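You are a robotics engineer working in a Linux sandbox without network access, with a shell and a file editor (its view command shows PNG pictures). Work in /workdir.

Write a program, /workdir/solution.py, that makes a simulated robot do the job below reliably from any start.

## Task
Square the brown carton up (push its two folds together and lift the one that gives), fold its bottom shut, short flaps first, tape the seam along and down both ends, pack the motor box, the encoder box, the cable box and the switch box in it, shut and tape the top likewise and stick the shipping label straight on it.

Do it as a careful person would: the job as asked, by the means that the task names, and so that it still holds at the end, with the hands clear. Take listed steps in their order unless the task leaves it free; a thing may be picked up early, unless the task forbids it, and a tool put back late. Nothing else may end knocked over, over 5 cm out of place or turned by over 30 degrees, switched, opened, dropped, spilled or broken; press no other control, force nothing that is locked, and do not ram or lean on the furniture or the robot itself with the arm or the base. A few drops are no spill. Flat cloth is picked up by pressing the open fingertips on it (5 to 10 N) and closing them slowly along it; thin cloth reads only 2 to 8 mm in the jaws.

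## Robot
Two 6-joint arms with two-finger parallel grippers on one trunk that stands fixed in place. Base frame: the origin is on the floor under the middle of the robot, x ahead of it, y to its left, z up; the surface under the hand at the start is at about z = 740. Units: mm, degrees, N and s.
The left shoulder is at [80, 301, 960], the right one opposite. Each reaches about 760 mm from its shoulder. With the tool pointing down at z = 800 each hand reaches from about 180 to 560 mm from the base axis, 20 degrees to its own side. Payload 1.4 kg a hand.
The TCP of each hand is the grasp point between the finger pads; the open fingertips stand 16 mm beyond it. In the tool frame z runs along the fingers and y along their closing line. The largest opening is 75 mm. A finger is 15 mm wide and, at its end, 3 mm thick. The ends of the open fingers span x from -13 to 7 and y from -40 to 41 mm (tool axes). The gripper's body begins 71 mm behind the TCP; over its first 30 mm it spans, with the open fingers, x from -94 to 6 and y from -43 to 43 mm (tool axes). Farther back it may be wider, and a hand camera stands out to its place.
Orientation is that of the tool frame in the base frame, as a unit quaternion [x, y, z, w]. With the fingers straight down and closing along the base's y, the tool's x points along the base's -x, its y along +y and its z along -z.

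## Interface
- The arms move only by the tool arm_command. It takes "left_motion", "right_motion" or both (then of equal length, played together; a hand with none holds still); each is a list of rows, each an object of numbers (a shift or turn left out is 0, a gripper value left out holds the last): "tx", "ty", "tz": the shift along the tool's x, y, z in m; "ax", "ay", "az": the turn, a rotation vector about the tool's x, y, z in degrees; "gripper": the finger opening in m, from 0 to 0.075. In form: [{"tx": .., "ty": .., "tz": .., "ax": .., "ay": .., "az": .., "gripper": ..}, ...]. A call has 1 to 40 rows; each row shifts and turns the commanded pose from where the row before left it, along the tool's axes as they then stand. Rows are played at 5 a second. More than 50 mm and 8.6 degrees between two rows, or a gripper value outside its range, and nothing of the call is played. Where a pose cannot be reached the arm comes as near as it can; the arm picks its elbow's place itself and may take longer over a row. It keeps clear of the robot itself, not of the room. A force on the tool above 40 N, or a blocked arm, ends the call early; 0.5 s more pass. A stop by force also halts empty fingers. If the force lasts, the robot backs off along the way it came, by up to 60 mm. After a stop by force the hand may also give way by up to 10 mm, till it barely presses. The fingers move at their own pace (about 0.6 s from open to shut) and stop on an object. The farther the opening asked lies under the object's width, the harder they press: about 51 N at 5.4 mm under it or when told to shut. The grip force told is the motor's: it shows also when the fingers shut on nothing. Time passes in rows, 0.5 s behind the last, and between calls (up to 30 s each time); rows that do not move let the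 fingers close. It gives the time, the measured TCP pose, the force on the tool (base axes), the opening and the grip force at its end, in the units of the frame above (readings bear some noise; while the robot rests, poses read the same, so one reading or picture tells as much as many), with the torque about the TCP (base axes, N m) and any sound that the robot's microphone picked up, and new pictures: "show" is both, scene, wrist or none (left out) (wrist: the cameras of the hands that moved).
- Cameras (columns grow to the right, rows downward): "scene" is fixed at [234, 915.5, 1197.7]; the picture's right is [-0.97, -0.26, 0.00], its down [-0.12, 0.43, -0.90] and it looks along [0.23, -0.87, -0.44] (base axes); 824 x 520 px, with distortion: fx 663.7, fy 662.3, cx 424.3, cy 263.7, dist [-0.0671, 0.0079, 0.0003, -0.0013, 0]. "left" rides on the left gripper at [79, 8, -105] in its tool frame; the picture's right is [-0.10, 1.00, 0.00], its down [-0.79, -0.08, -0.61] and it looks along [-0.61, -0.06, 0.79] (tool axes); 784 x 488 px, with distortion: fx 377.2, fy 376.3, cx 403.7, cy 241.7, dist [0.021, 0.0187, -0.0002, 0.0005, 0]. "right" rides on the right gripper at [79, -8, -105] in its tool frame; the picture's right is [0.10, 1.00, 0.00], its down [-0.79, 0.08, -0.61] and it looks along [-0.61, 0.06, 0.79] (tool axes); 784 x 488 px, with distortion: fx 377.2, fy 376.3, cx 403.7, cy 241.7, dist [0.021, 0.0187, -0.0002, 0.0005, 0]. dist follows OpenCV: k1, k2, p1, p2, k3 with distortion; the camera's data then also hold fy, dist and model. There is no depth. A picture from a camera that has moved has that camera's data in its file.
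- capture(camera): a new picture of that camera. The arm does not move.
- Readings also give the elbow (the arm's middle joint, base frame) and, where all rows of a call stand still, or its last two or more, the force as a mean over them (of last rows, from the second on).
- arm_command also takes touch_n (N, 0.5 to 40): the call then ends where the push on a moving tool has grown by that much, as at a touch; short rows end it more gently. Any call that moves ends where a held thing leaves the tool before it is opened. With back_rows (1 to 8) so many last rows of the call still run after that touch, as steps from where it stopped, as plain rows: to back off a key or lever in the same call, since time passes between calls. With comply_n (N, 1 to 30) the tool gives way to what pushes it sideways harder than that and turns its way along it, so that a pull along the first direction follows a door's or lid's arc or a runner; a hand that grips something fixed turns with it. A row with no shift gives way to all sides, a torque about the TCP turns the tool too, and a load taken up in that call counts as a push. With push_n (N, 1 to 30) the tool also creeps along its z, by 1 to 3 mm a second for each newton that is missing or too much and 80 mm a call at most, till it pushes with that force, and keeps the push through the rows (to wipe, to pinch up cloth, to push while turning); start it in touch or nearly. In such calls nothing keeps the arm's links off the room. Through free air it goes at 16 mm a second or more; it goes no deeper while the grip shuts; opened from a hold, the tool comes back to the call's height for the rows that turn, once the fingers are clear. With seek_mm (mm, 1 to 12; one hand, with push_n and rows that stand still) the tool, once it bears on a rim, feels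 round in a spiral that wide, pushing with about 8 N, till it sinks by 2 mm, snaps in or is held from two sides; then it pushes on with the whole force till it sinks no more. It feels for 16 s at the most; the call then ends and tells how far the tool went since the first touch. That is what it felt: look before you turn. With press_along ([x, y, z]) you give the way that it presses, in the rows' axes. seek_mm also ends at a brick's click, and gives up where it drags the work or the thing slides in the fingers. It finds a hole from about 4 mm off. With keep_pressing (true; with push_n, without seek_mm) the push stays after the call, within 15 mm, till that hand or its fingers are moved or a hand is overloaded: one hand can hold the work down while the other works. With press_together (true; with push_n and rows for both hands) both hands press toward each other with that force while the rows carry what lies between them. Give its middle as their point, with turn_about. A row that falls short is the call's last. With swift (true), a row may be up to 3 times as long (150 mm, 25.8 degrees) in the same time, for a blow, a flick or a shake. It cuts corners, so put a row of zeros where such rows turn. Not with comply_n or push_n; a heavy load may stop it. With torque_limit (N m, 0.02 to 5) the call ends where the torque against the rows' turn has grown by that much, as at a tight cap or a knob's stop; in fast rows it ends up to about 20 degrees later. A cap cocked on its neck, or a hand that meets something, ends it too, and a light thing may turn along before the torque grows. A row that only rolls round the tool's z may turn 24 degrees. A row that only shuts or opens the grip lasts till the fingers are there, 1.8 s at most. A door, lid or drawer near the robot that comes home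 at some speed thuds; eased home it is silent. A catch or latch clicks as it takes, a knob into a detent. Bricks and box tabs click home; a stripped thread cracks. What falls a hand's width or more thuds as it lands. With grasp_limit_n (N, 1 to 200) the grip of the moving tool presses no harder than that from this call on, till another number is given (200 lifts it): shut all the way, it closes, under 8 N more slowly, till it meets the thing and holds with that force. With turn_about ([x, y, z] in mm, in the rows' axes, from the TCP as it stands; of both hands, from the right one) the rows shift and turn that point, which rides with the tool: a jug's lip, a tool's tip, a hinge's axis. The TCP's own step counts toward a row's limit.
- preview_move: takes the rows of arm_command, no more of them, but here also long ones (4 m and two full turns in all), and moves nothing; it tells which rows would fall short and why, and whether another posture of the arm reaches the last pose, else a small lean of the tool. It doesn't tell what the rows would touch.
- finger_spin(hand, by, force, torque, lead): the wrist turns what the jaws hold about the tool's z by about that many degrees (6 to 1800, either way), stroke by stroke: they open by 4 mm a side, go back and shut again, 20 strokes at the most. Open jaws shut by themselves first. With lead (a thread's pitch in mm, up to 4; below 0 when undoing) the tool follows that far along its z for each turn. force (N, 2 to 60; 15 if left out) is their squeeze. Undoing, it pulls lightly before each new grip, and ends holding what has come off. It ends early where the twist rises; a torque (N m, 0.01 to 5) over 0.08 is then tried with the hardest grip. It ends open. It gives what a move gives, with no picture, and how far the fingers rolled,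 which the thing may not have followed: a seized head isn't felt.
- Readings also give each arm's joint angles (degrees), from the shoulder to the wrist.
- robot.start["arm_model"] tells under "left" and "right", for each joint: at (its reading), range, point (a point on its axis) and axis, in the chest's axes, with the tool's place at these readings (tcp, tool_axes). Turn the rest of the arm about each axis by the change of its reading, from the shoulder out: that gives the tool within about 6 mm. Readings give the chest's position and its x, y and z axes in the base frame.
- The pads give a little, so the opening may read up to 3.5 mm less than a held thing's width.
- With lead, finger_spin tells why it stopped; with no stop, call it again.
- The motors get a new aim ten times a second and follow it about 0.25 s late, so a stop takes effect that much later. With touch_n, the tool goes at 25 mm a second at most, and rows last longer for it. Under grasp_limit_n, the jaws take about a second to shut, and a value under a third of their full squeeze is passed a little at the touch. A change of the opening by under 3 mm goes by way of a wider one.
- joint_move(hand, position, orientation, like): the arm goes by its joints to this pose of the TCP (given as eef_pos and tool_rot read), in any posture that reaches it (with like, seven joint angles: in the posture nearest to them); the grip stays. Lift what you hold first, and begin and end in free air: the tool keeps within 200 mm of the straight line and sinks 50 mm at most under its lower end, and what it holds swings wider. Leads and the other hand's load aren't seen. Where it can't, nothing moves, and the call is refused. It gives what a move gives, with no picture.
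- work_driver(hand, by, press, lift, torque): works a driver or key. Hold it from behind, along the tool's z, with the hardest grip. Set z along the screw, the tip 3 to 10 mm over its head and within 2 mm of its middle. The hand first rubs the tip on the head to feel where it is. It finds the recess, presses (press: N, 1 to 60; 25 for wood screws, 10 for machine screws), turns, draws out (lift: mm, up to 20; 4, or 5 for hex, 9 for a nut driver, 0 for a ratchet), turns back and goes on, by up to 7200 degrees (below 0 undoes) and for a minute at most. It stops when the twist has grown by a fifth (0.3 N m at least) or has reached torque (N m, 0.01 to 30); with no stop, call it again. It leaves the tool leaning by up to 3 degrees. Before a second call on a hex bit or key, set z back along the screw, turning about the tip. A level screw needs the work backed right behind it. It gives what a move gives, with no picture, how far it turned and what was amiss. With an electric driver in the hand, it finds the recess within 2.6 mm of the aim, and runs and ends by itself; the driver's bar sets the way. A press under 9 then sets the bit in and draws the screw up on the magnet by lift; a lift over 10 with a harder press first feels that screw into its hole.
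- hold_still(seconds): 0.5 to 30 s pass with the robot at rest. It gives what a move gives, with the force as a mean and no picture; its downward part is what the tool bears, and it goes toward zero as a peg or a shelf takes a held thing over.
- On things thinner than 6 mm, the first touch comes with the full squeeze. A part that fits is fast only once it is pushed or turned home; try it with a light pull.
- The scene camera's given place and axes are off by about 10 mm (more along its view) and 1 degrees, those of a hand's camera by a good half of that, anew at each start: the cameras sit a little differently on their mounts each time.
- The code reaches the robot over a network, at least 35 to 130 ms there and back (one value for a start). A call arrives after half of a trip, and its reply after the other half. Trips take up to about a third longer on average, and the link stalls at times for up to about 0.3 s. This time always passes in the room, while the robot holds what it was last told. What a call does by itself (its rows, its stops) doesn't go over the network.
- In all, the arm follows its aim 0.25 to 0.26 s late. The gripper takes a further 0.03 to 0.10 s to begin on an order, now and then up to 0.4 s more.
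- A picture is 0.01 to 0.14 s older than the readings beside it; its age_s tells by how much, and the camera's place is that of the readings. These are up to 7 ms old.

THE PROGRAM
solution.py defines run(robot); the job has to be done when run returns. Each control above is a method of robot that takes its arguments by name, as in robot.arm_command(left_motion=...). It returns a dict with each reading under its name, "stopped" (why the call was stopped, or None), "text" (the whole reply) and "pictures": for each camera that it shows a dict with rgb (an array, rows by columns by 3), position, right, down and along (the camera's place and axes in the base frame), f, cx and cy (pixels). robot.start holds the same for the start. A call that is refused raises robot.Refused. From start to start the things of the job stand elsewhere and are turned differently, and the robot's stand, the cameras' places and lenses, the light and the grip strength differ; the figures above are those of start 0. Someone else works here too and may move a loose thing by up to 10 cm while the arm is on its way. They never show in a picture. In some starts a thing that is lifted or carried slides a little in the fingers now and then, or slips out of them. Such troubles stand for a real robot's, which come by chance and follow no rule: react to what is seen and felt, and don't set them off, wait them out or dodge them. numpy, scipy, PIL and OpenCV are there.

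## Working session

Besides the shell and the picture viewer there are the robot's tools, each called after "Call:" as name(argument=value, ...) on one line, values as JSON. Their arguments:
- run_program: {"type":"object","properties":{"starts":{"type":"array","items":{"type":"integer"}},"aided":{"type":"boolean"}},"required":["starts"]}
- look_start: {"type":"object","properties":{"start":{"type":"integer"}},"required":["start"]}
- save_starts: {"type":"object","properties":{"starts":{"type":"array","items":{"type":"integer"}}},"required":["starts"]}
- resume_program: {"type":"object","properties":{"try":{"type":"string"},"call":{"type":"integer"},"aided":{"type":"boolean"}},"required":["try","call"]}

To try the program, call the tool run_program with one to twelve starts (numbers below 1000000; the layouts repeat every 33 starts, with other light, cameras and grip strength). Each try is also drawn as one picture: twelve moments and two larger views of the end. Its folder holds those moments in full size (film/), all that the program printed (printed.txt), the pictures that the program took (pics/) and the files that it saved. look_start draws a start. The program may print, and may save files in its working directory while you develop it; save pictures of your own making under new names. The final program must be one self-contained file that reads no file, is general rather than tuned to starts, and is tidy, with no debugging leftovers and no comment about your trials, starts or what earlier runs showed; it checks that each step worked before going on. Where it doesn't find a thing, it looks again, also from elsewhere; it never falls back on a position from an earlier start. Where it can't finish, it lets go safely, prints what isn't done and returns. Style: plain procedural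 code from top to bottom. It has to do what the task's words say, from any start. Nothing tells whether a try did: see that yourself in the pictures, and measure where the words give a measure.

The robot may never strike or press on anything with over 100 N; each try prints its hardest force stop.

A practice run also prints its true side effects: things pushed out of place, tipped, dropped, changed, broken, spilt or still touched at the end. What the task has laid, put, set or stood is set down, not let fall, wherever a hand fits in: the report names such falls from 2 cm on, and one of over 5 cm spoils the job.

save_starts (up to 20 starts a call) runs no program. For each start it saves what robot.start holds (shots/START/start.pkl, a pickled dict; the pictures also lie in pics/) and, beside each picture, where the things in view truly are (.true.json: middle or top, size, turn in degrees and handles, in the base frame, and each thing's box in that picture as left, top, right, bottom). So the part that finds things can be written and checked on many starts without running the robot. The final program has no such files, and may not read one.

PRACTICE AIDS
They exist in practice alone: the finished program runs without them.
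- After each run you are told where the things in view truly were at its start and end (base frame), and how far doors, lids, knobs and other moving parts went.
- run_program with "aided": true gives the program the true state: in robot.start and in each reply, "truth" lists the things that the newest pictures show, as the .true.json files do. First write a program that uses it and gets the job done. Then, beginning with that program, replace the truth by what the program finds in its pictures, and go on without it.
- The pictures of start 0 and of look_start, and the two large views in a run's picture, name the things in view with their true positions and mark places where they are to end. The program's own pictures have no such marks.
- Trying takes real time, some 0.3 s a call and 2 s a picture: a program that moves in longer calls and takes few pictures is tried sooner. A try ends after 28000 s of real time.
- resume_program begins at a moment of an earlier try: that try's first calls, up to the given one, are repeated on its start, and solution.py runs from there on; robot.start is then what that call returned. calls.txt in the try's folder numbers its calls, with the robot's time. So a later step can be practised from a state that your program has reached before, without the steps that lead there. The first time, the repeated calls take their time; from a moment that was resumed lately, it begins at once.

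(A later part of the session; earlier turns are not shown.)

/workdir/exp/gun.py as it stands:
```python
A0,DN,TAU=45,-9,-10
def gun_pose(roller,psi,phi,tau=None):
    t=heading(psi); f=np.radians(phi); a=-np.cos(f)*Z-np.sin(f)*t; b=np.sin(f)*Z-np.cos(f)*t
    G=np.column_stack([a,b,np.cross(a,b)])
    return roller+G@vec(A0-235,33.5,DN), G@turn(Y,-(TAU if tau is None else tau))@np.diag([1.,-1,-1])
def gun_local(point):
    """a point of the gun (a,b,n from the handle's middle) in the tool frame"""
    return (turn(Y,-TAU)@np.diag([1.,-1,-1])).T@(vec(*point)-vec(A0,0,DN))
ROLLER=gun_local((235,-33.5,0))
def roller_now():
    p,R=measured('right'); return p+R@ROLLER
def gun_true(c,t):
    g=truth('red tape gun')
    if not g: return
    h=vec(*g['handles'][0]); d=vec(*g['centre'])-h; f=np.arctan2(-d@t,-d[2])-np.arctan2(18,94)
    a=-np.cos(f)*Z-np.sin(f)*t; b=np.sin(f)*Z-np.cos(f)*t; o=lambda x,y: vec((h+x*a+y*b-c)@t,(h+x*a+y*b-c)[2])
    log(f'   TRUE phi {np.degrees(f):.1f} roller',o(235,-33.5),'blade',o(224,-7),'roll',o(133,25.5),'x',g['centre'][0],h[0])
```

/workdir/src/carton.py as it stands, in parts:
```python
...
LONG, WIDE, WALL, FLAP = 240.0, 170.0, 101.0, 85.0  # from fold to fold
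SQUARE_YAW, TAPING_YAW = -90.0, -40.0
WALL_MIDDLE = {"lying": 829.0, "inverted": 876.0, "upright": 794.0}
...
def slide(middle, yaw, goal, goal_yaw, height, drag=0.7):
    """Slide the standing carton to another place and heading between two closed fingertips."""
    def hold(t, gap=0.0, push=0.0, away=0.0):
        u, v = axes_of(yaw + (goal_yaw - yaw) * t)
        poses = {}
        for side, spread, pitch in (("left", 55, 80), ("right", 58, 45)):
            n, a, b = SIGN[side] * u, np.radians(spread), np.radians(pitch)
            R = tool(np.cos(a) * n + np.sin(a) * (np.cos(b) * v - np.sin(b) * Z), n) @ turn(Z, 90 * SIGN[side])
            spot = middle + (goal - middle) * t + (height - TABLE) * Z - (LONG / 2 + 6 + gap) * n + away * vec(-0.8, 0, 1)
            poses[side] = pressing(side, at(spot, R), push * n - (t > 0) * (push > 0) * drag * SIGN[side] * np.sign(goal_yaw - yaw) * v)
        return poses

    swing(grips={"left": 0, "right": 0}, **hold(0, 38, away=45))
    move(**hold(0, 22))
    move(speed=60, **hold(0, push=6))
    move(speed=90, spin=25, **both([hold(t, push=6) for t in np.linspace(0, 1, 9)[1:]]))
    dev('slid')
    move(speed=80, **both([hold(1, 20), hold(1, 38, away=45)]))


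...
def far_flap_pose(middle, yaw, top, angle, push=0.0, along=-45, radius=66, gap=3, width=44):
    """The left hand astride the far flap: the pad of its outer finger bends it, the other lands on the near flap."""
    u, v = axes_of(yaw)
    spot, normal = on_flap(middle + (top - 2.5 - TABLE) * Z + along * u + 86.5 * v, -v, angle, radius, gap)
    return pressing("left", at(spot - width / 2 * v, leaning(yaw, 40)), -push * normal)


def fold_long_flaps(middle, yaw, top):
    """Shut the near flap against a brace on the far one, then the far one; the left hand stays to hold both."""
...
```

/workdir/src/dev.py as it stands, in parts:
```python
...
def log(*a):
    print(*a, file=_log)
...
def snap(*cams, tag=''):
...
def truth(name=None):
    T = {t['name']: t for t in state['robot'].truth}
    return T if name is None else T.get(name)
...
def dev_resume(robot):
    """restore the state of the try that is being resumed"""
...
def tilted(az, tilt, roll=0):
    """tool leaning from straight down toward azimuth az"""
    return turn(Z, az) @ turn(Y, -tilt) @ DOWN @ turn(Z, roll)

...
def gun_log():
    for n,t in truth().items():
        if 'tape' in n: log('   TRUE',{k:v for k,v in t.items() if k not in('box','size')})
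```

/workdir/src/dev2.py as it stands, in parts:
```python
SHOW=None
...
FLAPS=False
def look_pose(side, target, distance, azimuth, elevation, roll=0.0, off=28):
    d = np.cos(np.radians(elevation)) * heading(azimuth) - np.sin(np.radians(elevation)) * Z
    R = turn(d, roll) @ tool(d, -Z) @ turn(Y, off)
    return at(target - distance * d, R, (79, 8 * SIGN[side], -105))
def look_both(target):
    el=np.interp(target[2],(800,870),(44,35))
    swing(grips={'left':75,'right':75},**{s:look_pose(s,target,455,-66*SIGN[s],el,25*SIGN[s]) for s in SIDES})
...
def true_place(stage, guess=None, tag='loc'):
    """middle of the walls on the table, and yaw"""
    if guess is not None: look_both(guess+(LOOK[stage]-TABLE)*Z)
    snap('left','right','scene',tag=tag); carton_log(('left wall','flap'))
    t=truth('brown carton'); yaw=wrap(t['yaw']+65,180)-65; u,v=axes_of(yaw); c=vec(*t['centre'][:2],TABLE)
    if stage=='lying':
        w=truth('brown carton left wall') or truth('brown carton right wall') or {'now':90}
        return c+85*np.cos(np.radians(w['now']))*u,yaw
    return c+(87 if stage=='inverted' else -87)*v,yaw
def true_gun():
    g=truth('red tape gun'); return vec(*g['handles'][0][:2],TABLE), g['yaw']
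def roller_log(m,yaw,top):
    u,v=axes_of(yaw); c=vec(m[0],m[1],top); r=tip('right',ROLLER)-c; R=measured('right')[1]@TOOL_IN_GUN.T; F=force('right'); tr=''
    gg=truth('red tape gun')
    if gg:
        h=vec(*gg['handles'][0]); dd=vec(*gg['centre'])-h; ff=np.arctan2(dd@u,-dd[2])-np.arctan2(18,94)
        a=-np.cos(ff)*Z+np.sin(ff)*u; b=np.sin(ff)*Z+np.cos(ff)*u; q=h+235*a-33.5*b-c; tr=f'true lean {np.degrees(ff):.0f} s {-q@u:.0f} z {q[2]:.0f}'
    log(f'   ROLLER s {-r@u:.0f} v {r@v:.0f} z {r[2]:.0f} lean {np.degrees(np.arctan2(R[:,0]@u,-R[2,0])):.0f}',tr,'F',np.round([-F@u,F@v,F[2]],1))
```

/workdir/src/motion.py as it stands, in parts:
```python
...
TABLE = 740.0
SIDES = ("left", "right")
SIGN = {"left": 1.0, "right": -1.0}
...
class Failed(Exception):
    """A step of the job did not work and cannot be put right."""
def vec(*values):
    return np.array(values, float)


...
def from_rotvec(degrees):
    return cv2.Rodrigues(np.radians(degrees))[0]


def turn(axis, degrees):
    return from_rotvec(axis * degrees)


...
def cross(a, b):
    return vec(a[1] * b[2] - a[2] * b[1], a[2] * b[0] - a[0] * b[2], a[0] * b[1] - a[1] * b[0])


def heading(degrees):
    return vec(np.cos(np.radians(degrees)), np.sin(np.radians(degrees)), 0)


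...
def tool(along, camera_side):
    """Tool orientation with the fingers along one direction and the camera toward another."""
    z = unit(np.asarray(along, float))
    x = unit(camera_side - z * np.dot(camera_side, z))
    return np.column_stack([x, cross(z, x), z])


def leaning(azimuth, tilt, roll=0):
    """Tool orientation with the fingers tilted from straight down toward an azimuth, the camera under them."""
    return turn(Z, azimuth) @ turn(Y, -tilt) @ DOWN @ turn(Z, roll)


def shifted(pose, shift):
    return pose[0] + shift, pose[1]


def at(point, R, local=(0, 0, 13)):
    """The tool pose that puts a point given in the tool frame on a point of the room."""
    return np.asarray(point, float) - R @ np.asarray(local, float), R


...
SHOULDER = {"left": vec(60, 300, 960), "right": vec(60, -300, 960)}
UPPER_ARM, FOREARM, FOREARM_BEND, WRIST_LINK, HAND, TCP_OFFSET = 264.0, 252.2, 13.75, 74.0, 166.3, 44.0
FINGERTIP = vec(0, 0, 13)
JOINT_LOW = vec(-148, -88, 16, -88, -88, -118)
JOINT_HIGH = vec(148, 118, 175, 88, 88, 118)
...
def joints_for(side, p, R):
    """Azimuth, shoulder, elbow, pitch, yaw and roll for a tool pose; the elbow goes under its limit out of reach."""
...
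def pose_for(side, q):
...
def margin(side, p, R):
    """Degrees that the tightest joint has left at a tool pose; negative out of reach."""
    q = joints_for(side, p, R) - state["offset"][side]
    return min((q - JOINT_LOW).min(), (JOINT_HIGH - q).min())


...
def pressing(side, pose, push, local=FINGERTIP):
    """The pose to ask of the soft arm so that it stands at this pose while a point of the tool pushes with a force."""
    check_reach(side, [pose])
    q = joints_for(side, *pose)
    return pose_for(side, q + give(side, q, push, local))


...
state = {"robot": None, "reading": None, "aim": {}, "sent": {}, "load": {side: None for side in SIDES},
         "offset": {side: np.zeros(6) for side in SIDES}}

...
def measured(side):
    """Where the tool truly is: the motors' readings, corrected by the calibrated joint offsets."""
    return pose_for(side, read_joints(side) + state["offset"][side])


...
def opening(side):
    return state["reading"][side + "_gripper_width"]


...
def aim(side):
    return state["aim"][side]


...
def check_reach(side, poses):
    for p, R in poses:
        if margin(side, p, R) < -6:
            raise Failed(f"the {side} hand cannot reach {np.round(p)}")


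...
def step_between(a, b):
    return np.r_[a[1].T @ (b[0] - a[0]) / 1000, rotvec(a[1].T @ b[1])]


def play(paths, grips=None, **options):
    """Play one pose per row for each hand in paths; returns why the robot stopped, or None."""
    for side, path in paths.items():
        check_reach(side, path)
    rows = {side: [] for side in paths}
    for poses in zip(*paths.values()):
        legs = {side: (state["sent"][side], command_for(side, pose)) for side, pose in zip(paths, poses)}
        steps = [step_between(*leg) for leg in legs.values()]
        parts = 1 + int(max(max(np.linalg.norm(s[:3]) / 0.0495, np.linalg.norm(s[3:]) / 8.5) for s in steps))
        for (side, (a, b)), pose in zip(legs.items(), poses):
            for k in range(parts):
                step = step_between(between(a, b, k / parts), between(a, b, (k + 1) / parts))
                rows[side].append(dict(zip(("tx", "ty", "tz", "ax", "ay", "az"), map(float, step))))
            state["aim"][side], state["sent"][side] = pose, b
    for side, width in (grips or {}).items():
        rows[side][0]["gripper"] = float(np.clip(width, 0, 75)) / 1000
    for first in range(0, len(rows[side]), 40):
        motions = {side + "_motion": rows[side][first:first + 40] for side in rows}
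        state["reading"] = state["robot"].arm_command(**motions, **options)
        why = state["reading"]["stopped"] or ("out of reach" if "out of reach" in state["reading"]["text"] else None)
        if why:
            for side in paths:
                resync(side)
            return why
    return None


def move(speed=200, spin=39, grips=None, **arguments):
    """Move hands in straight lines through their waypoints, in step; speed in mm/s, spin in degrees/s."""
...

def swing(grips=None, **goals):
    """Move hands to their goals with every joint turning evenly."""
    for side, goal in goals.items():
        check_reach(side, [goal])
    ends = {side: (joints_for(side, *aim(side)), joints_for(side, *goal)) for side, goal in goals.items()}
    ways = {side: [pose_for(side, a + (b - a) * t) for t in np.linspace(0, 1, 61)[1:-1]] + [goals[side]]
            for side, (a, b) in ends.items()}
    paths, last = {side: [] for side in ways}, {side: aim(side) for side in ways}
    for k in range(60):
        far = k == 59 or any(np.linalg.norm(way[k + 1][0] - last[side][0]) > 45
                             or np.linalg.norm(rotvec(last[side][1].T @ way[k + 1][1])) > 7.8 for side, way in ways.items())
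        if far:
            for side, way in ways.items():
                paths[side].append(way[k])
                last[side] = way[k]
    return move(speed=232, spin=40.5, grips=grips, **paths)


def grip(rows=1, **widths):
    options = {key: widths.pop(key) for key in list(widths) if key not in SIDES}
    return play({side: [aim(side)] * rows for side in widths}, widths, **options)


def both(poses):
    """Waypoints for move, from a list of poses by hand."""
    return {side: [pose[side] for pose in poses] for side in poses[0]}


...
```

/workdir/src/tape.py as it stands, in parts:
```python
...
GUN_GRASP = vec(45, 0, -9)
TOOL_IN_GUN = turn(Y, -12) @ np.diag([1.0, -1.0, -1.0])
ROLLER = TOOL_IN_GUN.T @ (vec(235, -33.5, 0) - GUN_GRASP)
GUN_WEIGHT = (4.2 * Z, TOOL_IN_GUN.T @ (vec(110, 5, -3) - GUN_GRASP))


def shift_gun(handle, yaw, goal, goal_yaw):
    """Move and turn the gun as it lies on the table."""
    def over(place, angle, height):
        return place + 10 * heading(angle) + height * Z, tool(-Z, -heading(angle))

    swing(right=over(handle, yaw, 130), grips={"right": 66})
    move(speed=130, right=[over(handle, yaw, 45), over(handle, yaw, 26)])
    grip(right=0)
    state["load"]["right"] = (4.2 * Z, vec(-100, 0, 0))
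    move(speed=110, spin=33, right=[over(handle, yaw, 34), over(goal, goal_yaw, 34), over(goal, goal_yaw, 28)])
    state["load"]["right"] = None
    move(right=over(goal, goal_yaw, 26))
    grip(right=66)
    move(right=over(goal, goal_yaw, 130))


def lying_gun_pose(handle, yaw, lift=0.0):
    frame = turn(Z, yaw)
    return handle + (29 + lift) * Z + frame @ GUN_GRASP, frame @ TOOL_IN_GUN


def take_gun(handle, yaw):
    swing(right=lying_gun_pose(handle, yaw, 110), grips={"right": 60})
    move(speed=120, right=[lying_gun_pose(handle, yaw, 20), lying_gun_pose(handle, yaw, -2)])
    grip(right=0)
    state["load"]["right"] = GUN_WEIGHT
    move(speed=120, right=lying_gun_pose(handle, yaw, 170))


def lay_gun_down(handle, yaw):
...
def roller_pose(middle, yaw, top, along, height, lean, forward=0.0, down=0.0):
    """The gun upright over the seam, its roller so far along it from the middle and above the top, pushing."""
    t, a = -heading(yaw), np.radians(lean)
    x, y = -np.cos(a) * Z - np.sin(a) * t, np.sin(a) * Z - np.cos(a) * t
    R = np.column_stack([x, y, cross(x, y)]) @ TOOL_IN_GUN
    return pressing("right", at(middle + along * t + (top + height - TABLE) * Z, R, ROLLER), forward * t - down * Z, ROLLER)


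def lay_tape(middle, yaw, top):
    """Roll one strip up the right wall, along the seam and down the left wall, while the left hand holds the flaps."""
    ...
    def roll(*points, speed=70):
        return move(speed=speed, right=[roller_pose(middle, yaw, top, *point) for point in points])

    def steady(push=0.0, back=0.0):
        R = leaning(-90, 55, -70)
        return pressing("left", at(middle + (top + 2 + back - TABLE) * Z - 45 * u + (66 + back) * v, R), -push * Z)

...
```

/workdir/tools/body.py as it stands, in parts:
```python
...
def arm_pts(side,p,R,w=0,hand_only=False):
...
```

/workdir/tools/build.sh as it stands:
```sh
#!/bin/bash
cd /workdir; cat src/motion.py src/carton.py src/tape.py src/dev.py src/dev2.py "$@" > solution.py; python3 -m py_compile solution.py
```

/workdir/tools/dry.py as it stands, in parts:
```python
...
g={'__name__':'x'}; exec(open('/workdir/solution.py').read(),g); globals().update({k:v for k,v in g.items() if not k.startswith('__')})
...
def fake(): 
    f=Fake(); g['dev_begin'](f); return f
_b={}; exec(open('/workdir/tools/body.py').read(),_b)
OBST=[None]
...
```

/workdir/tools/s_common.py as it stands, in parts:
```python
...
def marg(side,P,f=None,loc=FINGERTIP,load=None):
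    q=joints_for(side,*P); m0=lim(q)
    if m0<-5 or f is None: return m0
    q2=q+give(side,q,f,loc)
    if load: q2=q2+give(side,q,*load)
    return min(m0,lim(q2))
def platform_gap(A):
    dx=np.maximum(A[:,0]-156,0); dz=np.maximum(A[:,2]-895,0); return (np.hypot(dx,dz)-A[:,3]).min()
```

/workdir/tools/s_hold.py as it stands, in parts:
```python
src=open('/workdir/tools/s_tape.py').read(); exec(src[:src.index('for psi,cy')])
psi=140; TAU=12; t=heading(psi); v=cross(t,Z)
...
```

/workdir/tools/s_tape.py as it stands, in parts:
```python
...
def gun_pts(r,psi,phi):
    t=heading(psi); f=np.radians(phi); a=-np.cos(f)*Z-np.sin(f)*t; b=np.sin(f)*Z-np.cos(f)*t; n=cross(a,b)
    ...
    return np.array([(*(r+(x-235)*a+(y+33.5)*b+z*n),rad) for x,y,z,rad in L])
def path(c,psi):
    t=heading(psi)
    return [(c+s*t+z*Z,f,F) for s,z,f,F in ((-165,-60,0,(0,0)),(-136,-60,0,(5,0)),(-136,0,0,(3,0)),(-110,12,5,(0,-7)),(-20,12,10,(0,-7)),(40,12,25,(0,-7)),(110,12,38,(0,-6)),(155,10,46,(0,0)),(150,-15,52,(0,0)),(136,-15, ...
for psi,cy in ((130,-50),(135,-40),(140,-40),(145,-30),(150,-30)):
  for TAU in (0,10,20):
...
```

```bash
cd /workdir && cat tools/s_common.py | tail -12; cat > tools/s_hold2.py <<'E'
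src=open('/workdir/tools/s_tape.py').read(); exec(src[:src.index('for psi,cy')])
TAU=12
def sweep(c,psi):
    t=heading(psi)
    W=[(c+s*t+z*Z,f) for s,z,f in ((100,12,38),(125,12,44),(140,-18,54),(136,-40,56),(136,-62,56),(165,-64,46),(195,-65,35),(230,-66,24))]
    B=np.concatenate([np.r_[arm_pts('right',*gun_pose(r,psi,f),22)[::2],gun_pts(r,psi,f)] for r,f in W])
    print(c,psi,[round(marg('right',gun_pose(r,psi,f))) for r,f in W],round(platform_gap(B)))
    return [(cKDTree(B[B[:,3]==r,:3]),r) for r in np.unique(B[:,3])]
CS=[(vec(cx,-45,z),psi) for cx,psi in ((380,135),(435,143)) for z in (930,848)]; TR=[sweep(*c) for c in CS]
for vv in (0,25,45,66):
  res=[]
  for s,az,tl,ro in itertools.product((0,30),(-130,-110,-90,-70,-50),(30,42,55),(-90,-70,-40,0,60)):
    R=tilted(az,tl,ro); G=[];M=[]
    for (c,psi),trees in zip(CS,TR):
        t=heading(psi); v=cross(t,Z)
        P=at(c+s*t+vv*v,R,FINGERTIP); M.append(marg('left',P,-20*Z))
        if M[-1]<3: break
        A=arm_pts('left',*P,0); A=np.r_[A[:-120:5],A[-120:]]
        G.append(min((T.query(A[:,:3])[0]-A[:,3]-r).min() for T,r in trees))
    else:
        near=(abs((A[:,:3]-c)@v)<95)&(abs((A[:,:3]-c)@t)<130)&(np.linalg.norm(A[:,:3]-P[0],axis=1)>40)
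        low=(A[:,2]-A[:,3])[near].min()-c[2] if near.any() else 99
        res.append((min(min(G),3*min(M)),s,az,tl,ro,np.round(G),np.round(M),round(low)))
  print('v',vv)
  for r in sorted(res,key=lambda r:-r[0])[:4]: print(r[1:])
E
time python3 tools/s_hold2.py
```

```text
exec(open('/workdir/tools/body.py').read())
import itertools,sys
def lim(q): return min((q-JOINT_LOW).min(),(JOINT_HIGH-q).min())
def marg(side,P,f=None,loc=FINGERTIP,load=None):
    q=joints_for(side,*P); m0=lim(q)
    if m0<-5 or f is None: return m0
    q2=q+give(side,q,f,loc)
    if load: q2=q2+give(side,q,*load)
    return min(m0,lim(q2))
def platform_gap(A):
    dx=np.maximum(A[:,0]-156,0); dz=np.maximum(A[:,2]-895,0); return (np.hypot(dx,dz)-A[:,3]).min()
[380. -45. 930.] 135 [45, 38, 31, 30, 30, 32, 36, 39] 36
[380. -45. 848.] 135 [45, 38, 31, 30, 30, 32, 36, 39] -7
[435. -45. 930.] 143 [54, 54, 45, 44, 44, 46, 50, 51] 52
[435. -45. 848.] 143 [40, 42, 37, 29, 24, 33, 40, 40] 0
v 0
(30, -90, 55, -40, array([1., 1., 8., 8.]), array([43., 43., 42., 42.]), 7)
(30, -110, 55, -90, array([-0.,  3., 25., 25.]), array([34., 34., 22., 33.]), 13)
(0, -90, 55, 0, array([-1.,  3.,  9.,  9.]), array([46., 46., 43., 43.]), 25)
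(0, -110, 55, -90, array([-1., -1., 24., 24.]), array([33., 34., 13., 30.]), 13)
v 25
(30, -90, 55, -40, array([ 7., 15., 27., 27.]), array([41., 41., 40., 40.]), 27)
(30, -110, 55, -90, array([ 5.,  7., 37., 37.]), array([30., 33., 15., 30.]), 13)
(30, -90, 55, -70, array([ 4.,  4., 24., 24.]), array([40., 40., 39., 39.]), 21)
(30, -110, 55, -70, array([ 3.,  5., 34., 34.]), array([30., 33., 15., 31.]), 21)
v 45
(30, -110, 55, -90, array([10., 10., 45., 42.]), array([24., 33.,  8., 24.]), 21)
(30, -90, 55, -70, array([ 9., 15., 41., 44.]), array([39., 39., 38., 38.]), 22)
(0, -70, 55, -40, array([ 9.,  9., 28., 28.]), array([55., 52., 53., 53.]), 7)
(30, -90, 55, -40, array([ 8., 16., 38., 43.]), array([40., 40., 39., 39.]), 29)
v 66
(30, -70, 55, -40, array([22., 23., 41., 41.]), array([52., 47., 50., 50.]), 30)
(30, -90, 55, -90, array([15., 18., 44., 44.]), array([37., 37., 36., 36.]), 44)
(0, -70, 55, 0, array([14., 18., 30., 30.]), array([56., 50., 53., 53.]), 25)
(30, -90, 55, 0, array([13., 20., 32., 32.]), array([40., 40., 38., 38.]), 25)
real	0m5.717s
user	0m5.716s
sys	0m0.060s
```

```bash
cd /workdir && cat > tools/s_hold3.py <<'E'
src=open('/workdir/tools/s_tape.py').read(); exec(src[:src.index('for psi,cy')])
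TAU=12
for cx in (390,410,430):
 for cy in (-40,-70):
  o=''
  for psi in (130,138,146):
    G=[];M=[];PG=[]
    for z in (930,848):
        c=vec(cx,cy,z); t=heading(psi); v=cross(t,Z)
        W=[(c+s*t+z*Z,f) for s,z,f in ((100,12,38),(125,12,44),(140,-18,54),(136,-40,56),(136,-60,56),(165,-60,46),(195,-60,35),(230,-60,24))]
        B=np.concatenate([np.r_[arm_pts('right',*gun_pose(r,psi,f),22)[::2],gun_pts(r,psi,f)] for r,f in W])
        M.append(min(marg('right',gun_pose(r,psi,f),F[0]*t+F[1]*Z,gun_local((235,-33.5,0)),(4.2*Z,gun_local((110,5,-3)))) for r,f,F in path(c,psi)))
        T=[(cKDTree(B[B[:,3]==r,:3]),r) for r in np.unique(B[:,3])]
        A=arm_pts('left',*at(c+30*t+28*v,tilted(-90,55,-40),FINGERTIP),0); A=np.r_[A[:-120:5],A[-120:]]
        G.append(min((k.query(A[:,:3])[0]-A[:,3]-r).min() for k,r in T))
        H=np.concatenate([np.r_[arm_pts('right',*gun_pose(r,psi,f),22,True),gun_pts(r,psi,f)] for r,f in W]); PG.append(platform_gap(H))
    o+=f' | psi {psi} arm {min(G):3.0f} marg {min(M):3.0f} plat {min(PG):3.0f}'
  print(cx,cy,o)
E
python3 tools/s_hold3.py; cat tools/tops.py | head -20; ls /tmp/*.png | head -20
```

```text
390 -40  | psi 130 arm -11 marg  25 plat  -6 | psi 138 arm  16 marg  30 plat  -6 | psi 146 arm  31 marg  26 plat  -6
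390 -70  | psi 130 arm   5 marg  25 plat  -6 | psi 138 arm  25 marg  30 plat  -6 | psi 146 arm  31 marg  23 plat  -6
410 -40  | psi 130 arm -14 marg  27 plat   0 | psi 138 arm  12 marg  32 plat  -0 | psi 146 arm  31 marg  25 plat  -3
410 -70  | psi 130 arm   1 marg  28 plat   0 | psi 138 arm  25 marg  29 plat  -0 | psi 146 arm  31 marg  22 plat  -3
430 -40  | psi 130 arm -19 marg  30 plat   4 | psi 138 arm   7 marg  32 plat   0 | psi 146 arm  31 marg  24 plat   0
430 -70  | psi 130 arm  -5 marg  31 plat   4 | psi 138 arm  25 marg  28 plat   0 | psi 146 arm  31 marg  20 plat   0
from calib import *
from camfit import fit
tiles=[]
for i in range(33):
    s=pickle.load(open(f'../shots/{i}/start.pkl','rb')); c=s['pictures']['scene']
    x,n,e=fit(c,json.load(open(f'../shots/{i}/pics/000_scene.true.json'))['things'])
    if e>1.2: x=x*0
    pos=c['position']+x[:3]; R=Rotation.from_rotvec(x[3:]).as_matrix()@axes(c)
    gy,gx=np.meshgrid(np.arange(650,-650,-3.3),np.arange(900,50,-3.3))
    u=proj(c,np.c_[gx.ravel(),gy.ravel(),np.full(gx.size,745)],pos,R).astype(np.float32)
    o=cv2.remap(c['rgb'][...,::-1].copy(),u[:,0].reshape(gx.shape),u[:,1].reshape(gx.shape),cv2.INTER_LINEAR); o=(255*(o/255)**0.7).astype(np.uint8)
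    for X_ in range(200,900,200):
        for Y_ in range(-600,601,200): cv2.drawMarker(o,(int((650-Y_)/3.3),int((900-X_)/3.3)),(255,255,0) if Y_==0 and X_==400 else (0,255,0),0,7)
    cv2.putText(o,str(i),(3,14),0,0.55,(0,255,255),2); tiles.append(o)
tiles+= [tiles[0]*0]*2
cv2.imwrite('/tmp/a.png',np.vstack([np.hstack(tiles[r*5:r*5+5]) for r in range(7)]))
/tmp/a.png
/tmp/b.png
/tmp/fit_s01.png
/tmp/fit_s02.png
/tmp/fit_s03.png
/tmp/fit_s04.png
/tmp/fit_s05.png
/tmp/fit_s06.png
/tmp/fit_s07.png
/tmp/fit_s08.png
/tmp/fit_s09.png
/tmp/fit_s10.png
/tmp/fit_s11.png
/tmp/fit_s12.png
/tmp/fit_s13.png
/tmp/fit_s14.png
/tmp/fit_s15.png
/tmp/fit_s16.png
/tmp/fit_s17.png
/tmp/fit_s18.png
```

```bash
cd /workdir && python3 - <<'E'
s=open('src/motion.py').read()
a=s.index('def swing('); b=s.index('def grip(')
s=s[:a]+s[b:]
s=s.replace('''         "offset": {side: np.zeros(6) for side in SIDES}}''','''         "offset": {side: np.zeros(6) for side in SIDES}, "carried": {side: [] for side in SIDES}, "room": {}}''')
s=s.rstrip('\n')+'''


# ---------------------------------------------------------------- free paths
# Arms, hands and what they carry are sets of balls (x, y, z, radius); the things in the room are upright blocks.

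FINGER_BALLS = [(-4, 0, 6, 10), (-3, 3, -12, 11), (-26, 3, -14, 11), (-4, 6, -32, 13), (-26, 6, -32, 13), (-46, 6, -34, 12),
                (-6, 8, -54, 15), (-36, 8, -54, 15), (-64, 8, -55, 14)]
HAND_BALLS = ([(x, y, -86, 21) for x in (-10, -44, -78) for y in (-27, 0, 27)] + [(-44, 0, z, 33) for z in (-120, -150, -180)]
              + [(84, 0, -112, 28), (50, 0, -120, 11), (20, 0, -127, 11)])
FIXTURES = {"table": (vec(500, 0, 0), 0, 600, 900, TABLE), "platform": (vec(0, 0, 0), 0, 156, 220, 890)}


def body(side, joints, width):
    """The balls of one arm for each row of joint angles."""
    a = np.radians(joints)
    out = np.column_stack([np.cos(a[:, 0]), np.sin(a[:, 0]), 0 * a[:, 0]])
    slope = a[:, 1] + a[:, 2] + a[:, 3]
    chain = [SHOULDER[side] + 20 * out]
    for length, angle in ((UPPER_ARM, a[:, 1]), (FOREARM, a[:, 1] + a[:, 2] - np.radians(FOREARM_BEND)), (WRIST_LINK, slope)):
        chain.append(chain[-1] + length * (np.sin(angle)[:, None] * out + np.cos(angle)[:, None] * Z))
    links = [chain[k] + t * (chain[k + 1] - chain[k]) for k, count in ((0, 4), (1, 7), (2, 2)) for t in np.arange(1, count + 1) / count]
    R = (Rotation.from_euler("ZYX", np.column_stack([a[:, 0], slope, -a[:, 4]])) * Rotation.from_rotvec(a[:, 5:] * Z)).as_matrix()
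    hand = np.array([(x, s * (y + width / 2), z, r) for x, y, z, r in FINGER_BALLS for s in (1, -1)]
                    + HAND_BALLS + state["carried"][side], float)
    placed = chain[3][:, None] + np.einsum("nij,kj->nki", R, hand[:, :3] + vec(TCP_OFFSET, 0, HAND))
    return np.concatenate([placed, np.stack(links, 1)], 1), np.r_[hand[:, 3], np.full(len(links), 38.0)]


def room_gaps(points, radii):
    """For each row of balls, how far it stays from each thing in the room."""
    gaps = []
    for middle, yaw, half_length, half_width, top in {**FIXTURES, **state["room"]}.values():
        d = points - middle
        over = np.stack([abs(d @ heading(yaw)) - half_length, abs(d @ heading(yaw + 90)) - half_width, points[..., 2] - top])
        gaps.append((np.linalg.norm(np.maximum(over, 0), axis=0) + np.minimum(over.max(0), 0) - radii).min(1))
    return np.column_stack(gaps)


def gaps_along(joints, widths, moving):
    bodies = {side: body(side, joints[side], widths[side]) for side in SIDES}
    (a, ra), (b, rb) = bodies.values()
    squares = (a * a).sum(2)[:, :, None] + (b * b).sum(2)[:, None] - 2 * a @ b.transpose(0, 2, 1)
    between_arms = (np.sqrt(np.maximum(squares, 0)) - ra[:, None] - rb).min((1, 2))
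    return np.column_stack([between_arms] + [room_gaps(*bodies[side]) for side in moving])


def free_path(ends, widths, moving, clearance=24.0):
    """Joint angles from start to goal for both arms, bent by a random search till they clear the room and each other."""
    t = np.linspace(0, 1, 41)
    waves = np.sin(np.pi * np.outer(t, (1, 2, 3)))

    def path(bends):
        joints = {side: a + np.outer(t, b - a) for side, (a, b) in ends.items()}
        for side, bend in zip(moving, bends):
            low, high = JOINT_LOW + state["offset"][side] + 1, JOINT_HIGH + state["offset"][side] - 1
            joints[side] = np.clip(joints[side] + waves @ bend, np.minimum(low, joints[side]), np.maximum(high, joints[side]))
        return joints

    bends = np.zeros((len(moving), 3, 6))
    gaps = gaps_along(path(bends), widths, moving)
    needed = np.minimum(clearance, np.minimum(gaps[0] - 2 + 60 * t[:, None], gaps[-1] - 2 + 60 * (1 - t[:, None])))

    def judge(bends):
        joints = path(bends)
        lack = np.maximum(needed - gaps_along(joints, widths, moving), 0)
        return lack.sum() + 0.03 * sum(np.linalg.norm(np.diff(joints[side], axis=0), axis=1).sum() for side in moving), lack.max()

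    (best, lack), random, spare = judge(bends), np.random.default_rng(0), 0
    for _ in range(2500):
        if lack < 1 and spare <= 0:
            break
        trial = bends * random.choice((1, 1, 0.9)) + (random.normal(size=bends.shape) * random.choice((2, 6, 18))
                                                      * (random.random(bends.shape) < 0.3) / vec(1, 2, 3)[:, None])
        spare = 80 if lack >= 1 else spare - 1
        cost, trial_lack = judge(trial)
        if cost < best:
            bends, best, lack = trial, cost, trial_lack
    if lack > clearance - 4:
        raise Failed("no free path for the arms")
    return path(bends)


def swing(grips=None, **goals):
    """Move hands to their goals on a path that keeps clear of everything."""
    for side, goal in goals.items():
        check_reach(side, [goal])
    starts = {side: joints_for(side, *(aim(side) if side in goals else measured(side))) for side in SIDES}
    ends = {side: (starts[side], joints_for(side, *goals[side]) if side in goals else starts[side]) for side in SIDES}
    widths = {side: max(opening(side), (grips or {}).get(side, 0)) for side in SIDES}
    joints = free_path(ends, widths, list(goals))
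    ways = {side: [pose_for(side, q) for q in joints[side][1:-1]] + [goals[side]] for side in goals}
    paths, last = {side: [] for side in ways}, {side: aim(side) for side in ways}
    for k in range(40):
        steps = [step_between(last[side], way[min(k + 1, 39)]) for side, way in ways.items()]
        if k == 39 or any(np.linalg.norm(s[:3]) > 0.046 or np.linalg.norm(s[3:]) > 8 for s in steps):
            for side, way in ways.items():
                paths[side].append(way[k])
                last[side] = way[k]
    return play(paths, grips)
'''
open('src/motion.py','w').write(s)

s=open('src/carton.py').read()
s=s.replace("SQUARE_YAW, TAPING_YAW = -90.0, -40.0","SQUARE_YAW, TAPING_YAW = -90.0, -37.0")
open('src/carton.py','w').write(s)

s=open('src/tape.py').read()
a=s.index('    def steady(')
s=s[:a]+'''    def steady(push=0.0, lift=0.0, aside=0.0):
        spot = middle + (top + 2 + lift - TABLE) * Z - 30 * u + (28 + aside) * v
        return pressing("left", at(spot, leaning(-90, 55, -42)), -push * (Z + 0.2 * u))

    swing(right=roller_pose(middle, yaw, top, -185, 40, 0))
    roll((-170, -62, 0), speed=130)
    dev('tape_pre')
    roll((-136, -62, 0, 6), speed=50)
    roll((-136, -30, 0, 6), (-136, -6, 3, 6), (-132.5, 8.5, 5, 4, 4), (-124, 12, 6, 2, 7), (-100, 12, 8, 0, 8), (-10, 12, 10, 0, 8))
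    dev('tape_half')
    off = far_flap_pose(middle, yaw, top, 90, gap=2)
    move(speed=100, left=[off, shifted(off, 20 * Z - 20 * u)])
    move(left=steady(lift=30, aside=75), grips={"left": 0})
    dev('tape_off')
    roll((40, 12, 25, 0, 8), (95, 12, 38, 0, 7))
    dev('tape_top')
    move(left=steady(lift=18))
    move(speed=60, left=steady(20))
    dev('tape_steady')
    roll((130, 12, 45, 0, 6), (141, -17, 54), speed=50)
    dev('tape_edge')
    roll((136, -17, 55, -7), speed=60)
    dev('tape_wall')
    roll((136, -60, 55, -7), speed=50)
    dev('tape_end')
    roll((136, -60, 55), (165, -60, 46), (195, -60, 35), (235, -58, 23), speed=100)
    dev('tape_cut')
    move(left=[steady(), steady(lift=40, aside=40)])
'''
s=s.replace('''def shift_gun(''','''GUN_BALLS = [(*TOOL_IN_GUN.T @ (vec(x, y, z) - GUN_GRASP), r) for x, y, z, r in
             [(x, 0, 0, 18) for x in (-45, -15, 75, 195)] + [(230, -28, z, 18) for z in (-14, 14)]
             + [(133 + x, 25.5 + y, 0, 32) for x in (-20, 20) for y in (-20, 20)]]


def shift_gun(''').replace("- GUN_GRASP))\n\n\nGUN_BALLS","- GUN_GRASP))\nGUN_BALLS")
s=s.replace('''    state["load"]["right"] = GUN_WEIGHT
''','''    state["load"]["right"], state["carried"]["right"] = GUN_WEIGHT, GUN_BALLS
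''').replace('''    state["load"]["right"] = None
    move(right=lying_gun_pose(handle, yaw, -2))''','''    state["load"]["right"], state["carried"]["right"] = None, []
    move(right=lying_gun_pose(handle, yaw, -2))''')
open('src/tape.py','w').write(s)

s=open('src/dev2.py').read()
s=s.replace("        return c+85*np.cos(np.radians(w['now']))*u,yaw\n    return c+(87 if stage=='inverted' else -87)*v,yaw","        return note(c+85*np.cos(np.radians(w['now']))*u,yaw,stage)\n    return note(c+(87 if stage=='inverted' else -87)*v,yaw,stage)")
s+='''
def note(m,yaw,stage,shut=False):
    if stage!='lying' and not shut:
        k='bottom' if stage=='inverted' else 'top'; w=truth(f'brown carton front {k} flap') or truth(f'brown carton back {k} flap'); shut=bool(w and w['now']>80)
    state['room']['carton']=(m,yaw,124,136 if stage=='lying' else 89,{'lying':918,'inverted':1012-82*shut,'upright':930-82*shut}[stage])
    return m,yaw
_fp=free_path
def free_path(ends,widths,moving):
    t=time.process_time(); j=_fp(ends,widths,moving); g=gaps_along(j,widths,moving); t=time.process_time()-t
    if t>0.1 or g.min()<20: log(f'   PLAN {t:.1f}s gap {g.min():.0f} ends {g[0].min():.0f} {g[-1].min():.0f}')
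    return j
'''
open('src/dev2.py','w').write(s)
s=open('tools/dry.py').read(); s=s[:s.index("_b={}; exec")]; open('tools/dry.py','w').write(s)
E
cat > exp/p7.py <<'E'
def run(robot):
    global FLAPS,SHOW
    dev_resume(robot); FLAPS=True; SHOW=('held','tape_half','tape_top','tape_steady','tape_edge','tape_wall','tape_end','tape_cut')
    state.setdefault('carried',{s:[] for s in SIDES}); state['room']={'feeder':(vec(651,-335,0),-90,60,60,818)}
    ts=vec(405,-50,TABLE)
    m,yaw=note(vec(385.9,-4,TABLE),-92,'inverted',False); state['room']['carton']=(m,yaw,124,89,1012)
    slide(m,yaw,ts,TAPING_YAW,890); state['room']['carton']=(ts,TAPING_YAW,124,89,1012)
    m,yaw=true_place('inverted',ts); log(m,yaw)
    h,gy=true_gun(); log(h,gy)
    goal=vec(400,-345,TABLE)-turn(Z,55)@vec(94,18,0)
    shift_gun(h,gy,goal,55); snap('right',tag='gun'); gun_log(); h,gy=true_gun()
    fold_long_flaps(m,yaw,930); dev('held')
    m,yaw=true_place('inverted'); log(m,yaw)
    global dev
    d0=dev
    def dev(tag):
        d0(tag)
        if tag.startswith('tape'): roller_log(m,yaw,930)
    take_gun(h,gy)
    lay_tape(m,yaw,930)
    swing(left=look_pose('left',m+170*Z,380,-50,20,0),grips={'left':75})
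    snap('left',tag='wall')
    lay_gun_down(h,gy)
    m,yaw=true_place('inverted',m); log(m,yaw); gun_log()
E
sed -i 's/^    global dev$//; s/    global FLAPS,SHOW/    global FLAPS,SHOW,dev/' exp/p7.py
tools/build.sh exp/p7.py; cat > /tmp/d2.py <<'E'
exec(open('/workdir/tools/dry.py').read())
for cx in (390,425):
  for top in (930,848):
    print(cx,top)
    f=fake(); ts=vec(cx,-50,TABLE); st=vec(cx,0,TABLE); room=state['room']; room['feeder']=(vec(651,-335,0),-90,60,60,818)
    room['carton']=(st,-90,124,89,top+82); look_both(st+100*Z)
    slide(st,-90,ts,-37,top-35); room['carton']=(ts,-37,124,89,top+82)
    look_both(ts+100*Z)
    h=vec(305,-389,TABLE); goal=vec(400,-345,TABLE)-turn(Z,55)@vec(94,18,0)
    shift_gun(h,10,goal,55)
    fold_long_flaps(ts,-37,top); t=f.t; room['carton']=(ts,-37,124,89,top)
    take_gun(goal,55); lay_tape(ts,-37,top); swing(left=look_pose('left',ts+(top-760)*Z,380,-50,20,0),grips={'left':75}); lay_gun_down(goal,55); print(f.t-t)
E
python3 /tmp/d2.py
```

```text
390 930
   PLAN 0.3s gap -17 ends -17 94
   PLAN 0.2s gap 2 ends 94 2
   PLAN 0.2s gap -27 ends -27 82
   PLAN 0.2s gap 54 ends 57 62
   PLAN 0.2s gap -31 ends 20 -31
   PLAN 0.3s gap -25 ends -25 57
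63.40000000000001
390 848
   PLAN 0.2s gap 2 ends 116 2
   PLAN 0.2s gap -27 ends -27 114
   PLAN 0.2s gap 54 ends 95 62
   PLAN 0.2s gap -30 ends 20 -30
   PLAN 0.6s gap -25 ends -25 95
62.60000000000002
425 930
   PLAN 0.2s gap 1 ends 1 94
   PLAN 0.2s gap 2 ends 94 2
   LOW MARGIN right -4.2 [ 520.8 -159.1  947.8] [  3.9  59.   31.8  90.   53.2 -63.1]
   PLAN 0.2s gap -27 ends -27 82
   LOW MARGIN right -3.7 [ 519.2 -168.6  956. ] [  2.9  56.6  34.3  89.5  52.7 -63.5]
   PLAN 0.2s gap 33 ends 59 62
   PLAN 0.2s gap -32 ends 20 -32
   PLAN 0.4s gap -25 ends -25 59
63.2
425 848
   PLAN 0.1s gap 2 ends 117 2
   PLAN 0.1s gap -27 ends -27 116
   PLAN 0.1s gap 62 ends 92 62
   PLAN 0.1s gap -30 ends 20 -30
   PLAN 0.2s gap -25 ends -25 92
63.00000000000001
```

```bash
cd /workdir && python3 - <<'E'
s=open('src/dev2.py').read()
a=s.index("    if t>0.1 or g.min()<20")
s=s[:a]+'''    N=['arms']+[s[0]+':'+n for s in moving for n in {**FIXTURES,**state['room']}]; w=lambda r: f'{r.min():.0f} {N[r.argmin()]}'
    if t>0.5 or g.min()<15: log(f'   PLAN {sys._getframe(2).f_code.co_name} {t:.1f}s gap {w(g.min(0))} ends {w(g[0])}, {w(g[-1])}')
    return j
import sys
'''
open('src/dev2.py','w').write(s)
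E
tools/build.sh exp/p7.py; python3 /tmp/d2.py | head -14
```

```text
390 930
   PLAN look_both 0.2s gap -17 r:carton ends -17 r:carton, 94 r:carton
   PLAN slide 0.3s gap 2 r:carton ends 94 l:carton, 2 r:carton
   PLAN look_both 0.3s gap -27 r:carton ends -27 r:carton, 82 l:carton
   PLAN <module> 0.2s gap -31 arms ends 20 l:carton, -31 arms
   PLAN lay_gun_down 0.3s gap -25 arms ends -25 arms, 57 r:carton
63.40000000000001
390 848
   PLAN slide 0.2s gap 2 r:carton ends 116 l:platform, 2 r:carton
   PLAN look_both 0.2s gap -27 r:carton ends -27 r:carton, 114 r:platform
   PLAN <module> 0.3s gap -30 arms ends 20 l:carton, -30 arms
   PLAN lay_gun_down 0.7s gap -25 arms ends -25 arms, 95 r:carton
62.60000000000002
425 930
```

```bash
cd /workdir && cat > /tmp/a.py <<'E'
exec(open('/workdir/tools/dry.py').read())
f=fake()
def hold(side,c,yaw,height,spread,pitch,gap,roll=90):
    u,v=heading(yaw),heading(yaw+90)
    n,a,b=SIGN[side]*u,np.radians(spread),np.radians(pitch)
    R=tool(np.cos(a)*n+np.sin(a)*(np.cos(b)*v-np.sin(b)*Z),n)@turn(Z,roll*SIGN[side])
    return at(c+(height-740)*Z-(126+gap)*n,R)
c=vec(400,0,740); state['room']['carton']=(c,-90,124,89,1012)
for side,sp,pi in (('left',55,80),('right',58,45)):
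    P=hold(side,c,-90,890,sp,pi,0); B,r=body(side,joints_for(side,*P)[None],0)
    G=np.array([room_gaps(B[:,k:k+1],r[k:k+1])[0,-1] for k in range(len(r))]); k=np.argsort(G)[:4]
    print(side,[(int(i),round(G[i]),np.round(P[1].T@(B[0,i]-P[0]))) for i in k])
E
python3 /tmp/a.py
```

```text
left [(0, -4, array([-4.,  0.,  6.])), (1, -4, array([-4.,  0.,  6.])), (3, 3, array([ -3.,  -3., -12.])), (5, 4, array([-26.,  -3., -14.]))]
right [(0, -4, array([-4.,  0.,  6.])), (1, -4, array([-4.,  0.,  6.])), (2, 2, array([ -3.,   3., -12.])), (4, 3, array([-26.,   3., -14.]))]
```

```bash
cd /workdir && python3 - <<'E'
s=open('src/motion.py').read()
s=s.replace('''def body(side, joints, width):
    """The balls of one arm for each row of joint angles."""''','''def body(side, joints, widths):
    """The balls of one arm for each row of joint angles and finger openings."""''')
s=s.replace('''    hand = np.array([(x, s * (y + width / 2), z, r) for x, y, z, r in FINGER_BALLS for s in (1, -1)]
                    + HAND_BALLS + state["carried"][side], float)
    placed = chain[3][:, None] + np.einsum("nij,kj->nki", R, hand[:, :3] + vec(TCP_OFFSET, 0, HAND))
''','''    hand = np.array([(x, s * y, z, r) for x, y, z, r in FINGER_BALLS for s in (1, -1)] + HAND_BALLS + state["carried"][side], float)
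    spread = np.r_[np.tile((0.5, -0.5), len(FINGER_BALLS)), np.zeros(len(hand) - 2 * len(FINGER_BALLS))]
    local = hand[:, :3] + vec(TCP_OFFSET, 0, HAND) + np.outer(widths, spread)[..., None] * Y
    placed = chain[3][:, None] + local @ R.transpose(0, 2, 1)
''')
s=s.replace('''    widths = {side: max(opening(side), (grips or {}).get(side, 0)) for side in SIDES}
''','''    widths = {side: (opening(side), (grips or {}).get(side, opening(side))) for side in SIDES}
    widths = {side: np.repeat((a, max(a, b), b), (12, 25, 4)) for side, (a, b) in widths.items()}
''')
s=s.replace('''    return play(paths, grips)
''','''    return play(paths, grips, grip_at=0.35)
''')
s=s.replace('def play(paths, grips=None, **options):','def play(paths, grips=None, grip_at=0.0, **options):').replace('rows[side][0]["gripper"]','rows[side][int(grip_at * len(rows[side]))]["gripper"]')
open('src/motion.py','w').write(s)
s=open('src/carton.py').read()
s=s.replace("(LONG / 2 + 6 + gap) * n + away * vec(-0.8, 0, 1)","(LONG / 2 + 6 + gap) * n").replace("def hold(t, gap=0.0, push=0.0, away=0.0):","def hold(t, gap=0.0, push=0.0):")
s=s.replace("**hold(0, 38, away=45))\n    move(**hold(0, 22))","**hold(0, 28))").replace("move(speed=80, **both([hold(1, 20), hold(1, 38, away=45)]))","move(speed=80, **hold(1, 26))")
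open('src/carton.py','w').write(s)
E
sed -i "/swing(left=look_pose('left',m+170/d; /tag='wall'/d" exp/p7.py; sed -i "s/ swing(left=look_pose('left',ts+(top-760)\*Z,380,-50,20,0),grips={'left':75});//" /tmp/d2.py
tools/build.sh exp/p7.py; python3 /tmp/d2.py
```

```text
390 930
   PLAN look_both 0.3s gap -17 r:carton ends -17 r:carton, 94 r:carton
   LOW MARGIN right 1.0 [ 299.4 -323.4 1015.2] [-7.9 -0.9 96.6 84.8 -9.5 58.6]
63.20000000000001
390 848
   PLAN look_both 0.2s gap -19 l:platform ends -19 l:platform, 114 r:platform
   PLAN lay_gun_down 0.4s gap 6 r:platform ends 6 r:platform, 95 r:carton
59.800000000000026
425 930
   PLAN look_both 0.2s gap 1 r:carton ends 1 r:carton, 94 l:cartonTraceback (most recent call last):
  File "/tmp/d2.py", line 7, in <module>
    slide(st,-90,ts,-37,top-35); room['carton']=(ts,-37,124,89,top+82)
    ~~~~~^^^^^^^^^^^^^^^^^^^^^^
  File "<string>", line 504, in slide
  File "<string>", line 497, in hold
  File "<string>", line 131, in pressing
  File "<string>", line 188, in check_reach
x.Failed: the right hand cannot reach [ 547. -152.  903.]
```

```bash
cd /workdir && cat > /tmp/a.py <<'E'
exec(open('/workdir/tools/dry.py').read())
f=fake()
for s in SIDES: state['offset'][s]=np.zeros(6)
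def hold(side,c,yaw,height,spread,pitch,gap,dv,roll=90):
    u,v=heading(yaw),heading(yaw+90)
    n,a,b=SIGN[side]*u,np.radians(spread),np.radians(pitch)
    R=tool(np.cos(a)*n+np.sin(a)*(np.cos(b)*v-np.sin(b)*Z),n)@turn(Z,roll*SIGN[side])
    return at(c+(height-740)*Z-(126+gap)*n+dv*v,R)
for dv in (0,-25):
 for sp in (58,64):
  for pi in (15,30,45):
    o=[]
    for cx,cy,yaw in ((390,-50,-37),(420,-50,-37),(385,0,-90),(430,0,-90)):
      for h in (890,815):
        c=vec(cx,cy,740); state['room']['carton']=(c,yaw,124,89,1012)
        m=min(margin('right',*hold('right',c,yaw,h,sp,pi,g,dv)) for g in (0,26))
        B,r=body('right',joints_for('right',*hold('right',c,yaw,h,sp,pi,0,dv))[None],[0]); G=room_gaps(B[:,4:],r[4:])[0]
        o.append(f'{m:3.0f}/{G[0]:3.0f},{G[1]:3.0f},{G[2]:2.0f}')
    print(dv,sp,pi,' '.join(o))
E
python3 /tmp/a.py
```

```text
0 58 15  11/ 68,108, 3  11/ -7,101, 3  11/ 68,104, 3  11/ -7, 97, 3   5/ 68, 68, 3 -19/ -7,  8, 3  15/ 68, 85, 3  -6/ -7, 40, 3
0 58 30  23/102,104, 3  23/ 27, 99, 3  23/102, 99, 3  23/ 27, 94, 3  16/102, 67, 3  12/ 27, 56, 3  26/102,112, 3  22/ 27, 88, 3
0 58 45  16/138, 98, 3  30/ 63, 94, 3   2/138, 91, 3  20/ 63, 88, 3  30/138, 68, 3  23/ 63, 67, 3  40/138,113, 3  33/ 63,111, 3
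0 64 15  15/ 70,111, 0  15/ -5,104, 0  15/ 70,108, 0  15/ -5,101, 0   5/ 70, 67, 0 -19/ -5,  0, 0  14/ 70, 82, 0  -6/ -5, 32, 0
0 64 30  26/105,108, 0  26/ 30,103, 0  26/105,104, 0  26/ 30, 99, 0  16/105, 62, 0  11/ 30, 55, 0  25/105,107, 0  21/ 30, 84, 0
0 64 45  30/142,103, 0  38/ 67, 98, 0  23/142, 97, 0  37/ 67, 94, 0  30/142, 64, 0  23/ 67, 62, 0  40/142,109, 0  33/ 67,107, 0
-25 58 15  11/ 68,110, 3  11/ -7,103, 3  11/ 68,106, 3  11/ -7,100, 3   0/ 68, 52, 3 -29/ -7,  2, 3  10/ 68, 74, 3 -13/ -7, 20, 3
-25 58 30  23/102,107, 3  23/ 27,102, 3  23/102,103, 3  23/ 27, 98, 3  12/102, 42, 3   6/ 27, 42, 3  20/102, 87, 3  16/ 27, 69, 3
-25 58 45  16/138,102, 3  29/ 63, 98, 3   7/138, 96, 3  21/ 63, 92, 3  25/138, 43, 3  17/ 63, 42, 3  34/138, 88, 3  27/ 63, 87, 3
-25 64 15  13/ 70,113, 0  13/ -5,107, 0  13/ 70,110, 0  13/ -5,104, 0  -0/ 70, 46, 0 -29/ -5, -4, 0   9/ 70, 72, 0 -13/ -5, 12, 0
-25 64 30  26/105,111, 0  26/ 30,106, 0  26/105,107, 0  26/ 30,102, 0  12/105, 37, 0   6/ 30, 37, 0  20/105, 82, 0  15/ 30, 67, 0
-25 64 45  30/142,106, 0  38/ 67,102, 0  24/142,102, 0  37/ 67, 98, 0  26/142, 40, 0  17/ 67, 37, 0  34/142, 84, 0  27/ 67, 82, 0
```

```bash
cd /workdir && sed -i 's/("right", 58, 45)/("right", 62, 42)/' src/carton.py && tools/build.sh exp/p7.py; python3 /tmp/d2.py; grep -n "arm_command\|capture" runs/050_start4/calls.txt | sed -n '46,53p'
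```

```text
390 930
   PLAN look_both 0.3s gap -17 r:carton ends -17 r:carton, 94 r:carton
   LOW MARGIN right 1.0 [ 299.4 -323.4 1015.2] [-7.9 -0.9 96.6 84.8 -9.5 58.6]
63.20000000000001
390 848
   PLAN look_both 0.2s gap -19 l:platform ends -19 l:platform, 114 r:platform
   PLAN lay_gun_down 0.3s gap 6 r:platform ends 6 r:platform, 95 r:carton
59.800000000000026
425 930
   PLAN look_both 0.2s gap 1 r:carton ends 1 r:carton, 94 l:carton
61.8
425 848
   PLAN look_both 0.2s gap 3 l:platform ends 3 l:platform, 116 r:platform
   PLAN lay_gun_down 0.2s gap 6 r:platform ends 6 r:platform, 92 r:carton
61.0
49:49 83.9 s arm_command
50:50 84.0 s capture
51:51 84.1 s capture
52:52 84.2 s capture
53:53 87.2 s arm_command
54:54 88.4 s arm_command
55:55 89.7 s arm_command
56:56 93.5 s arm_command
```

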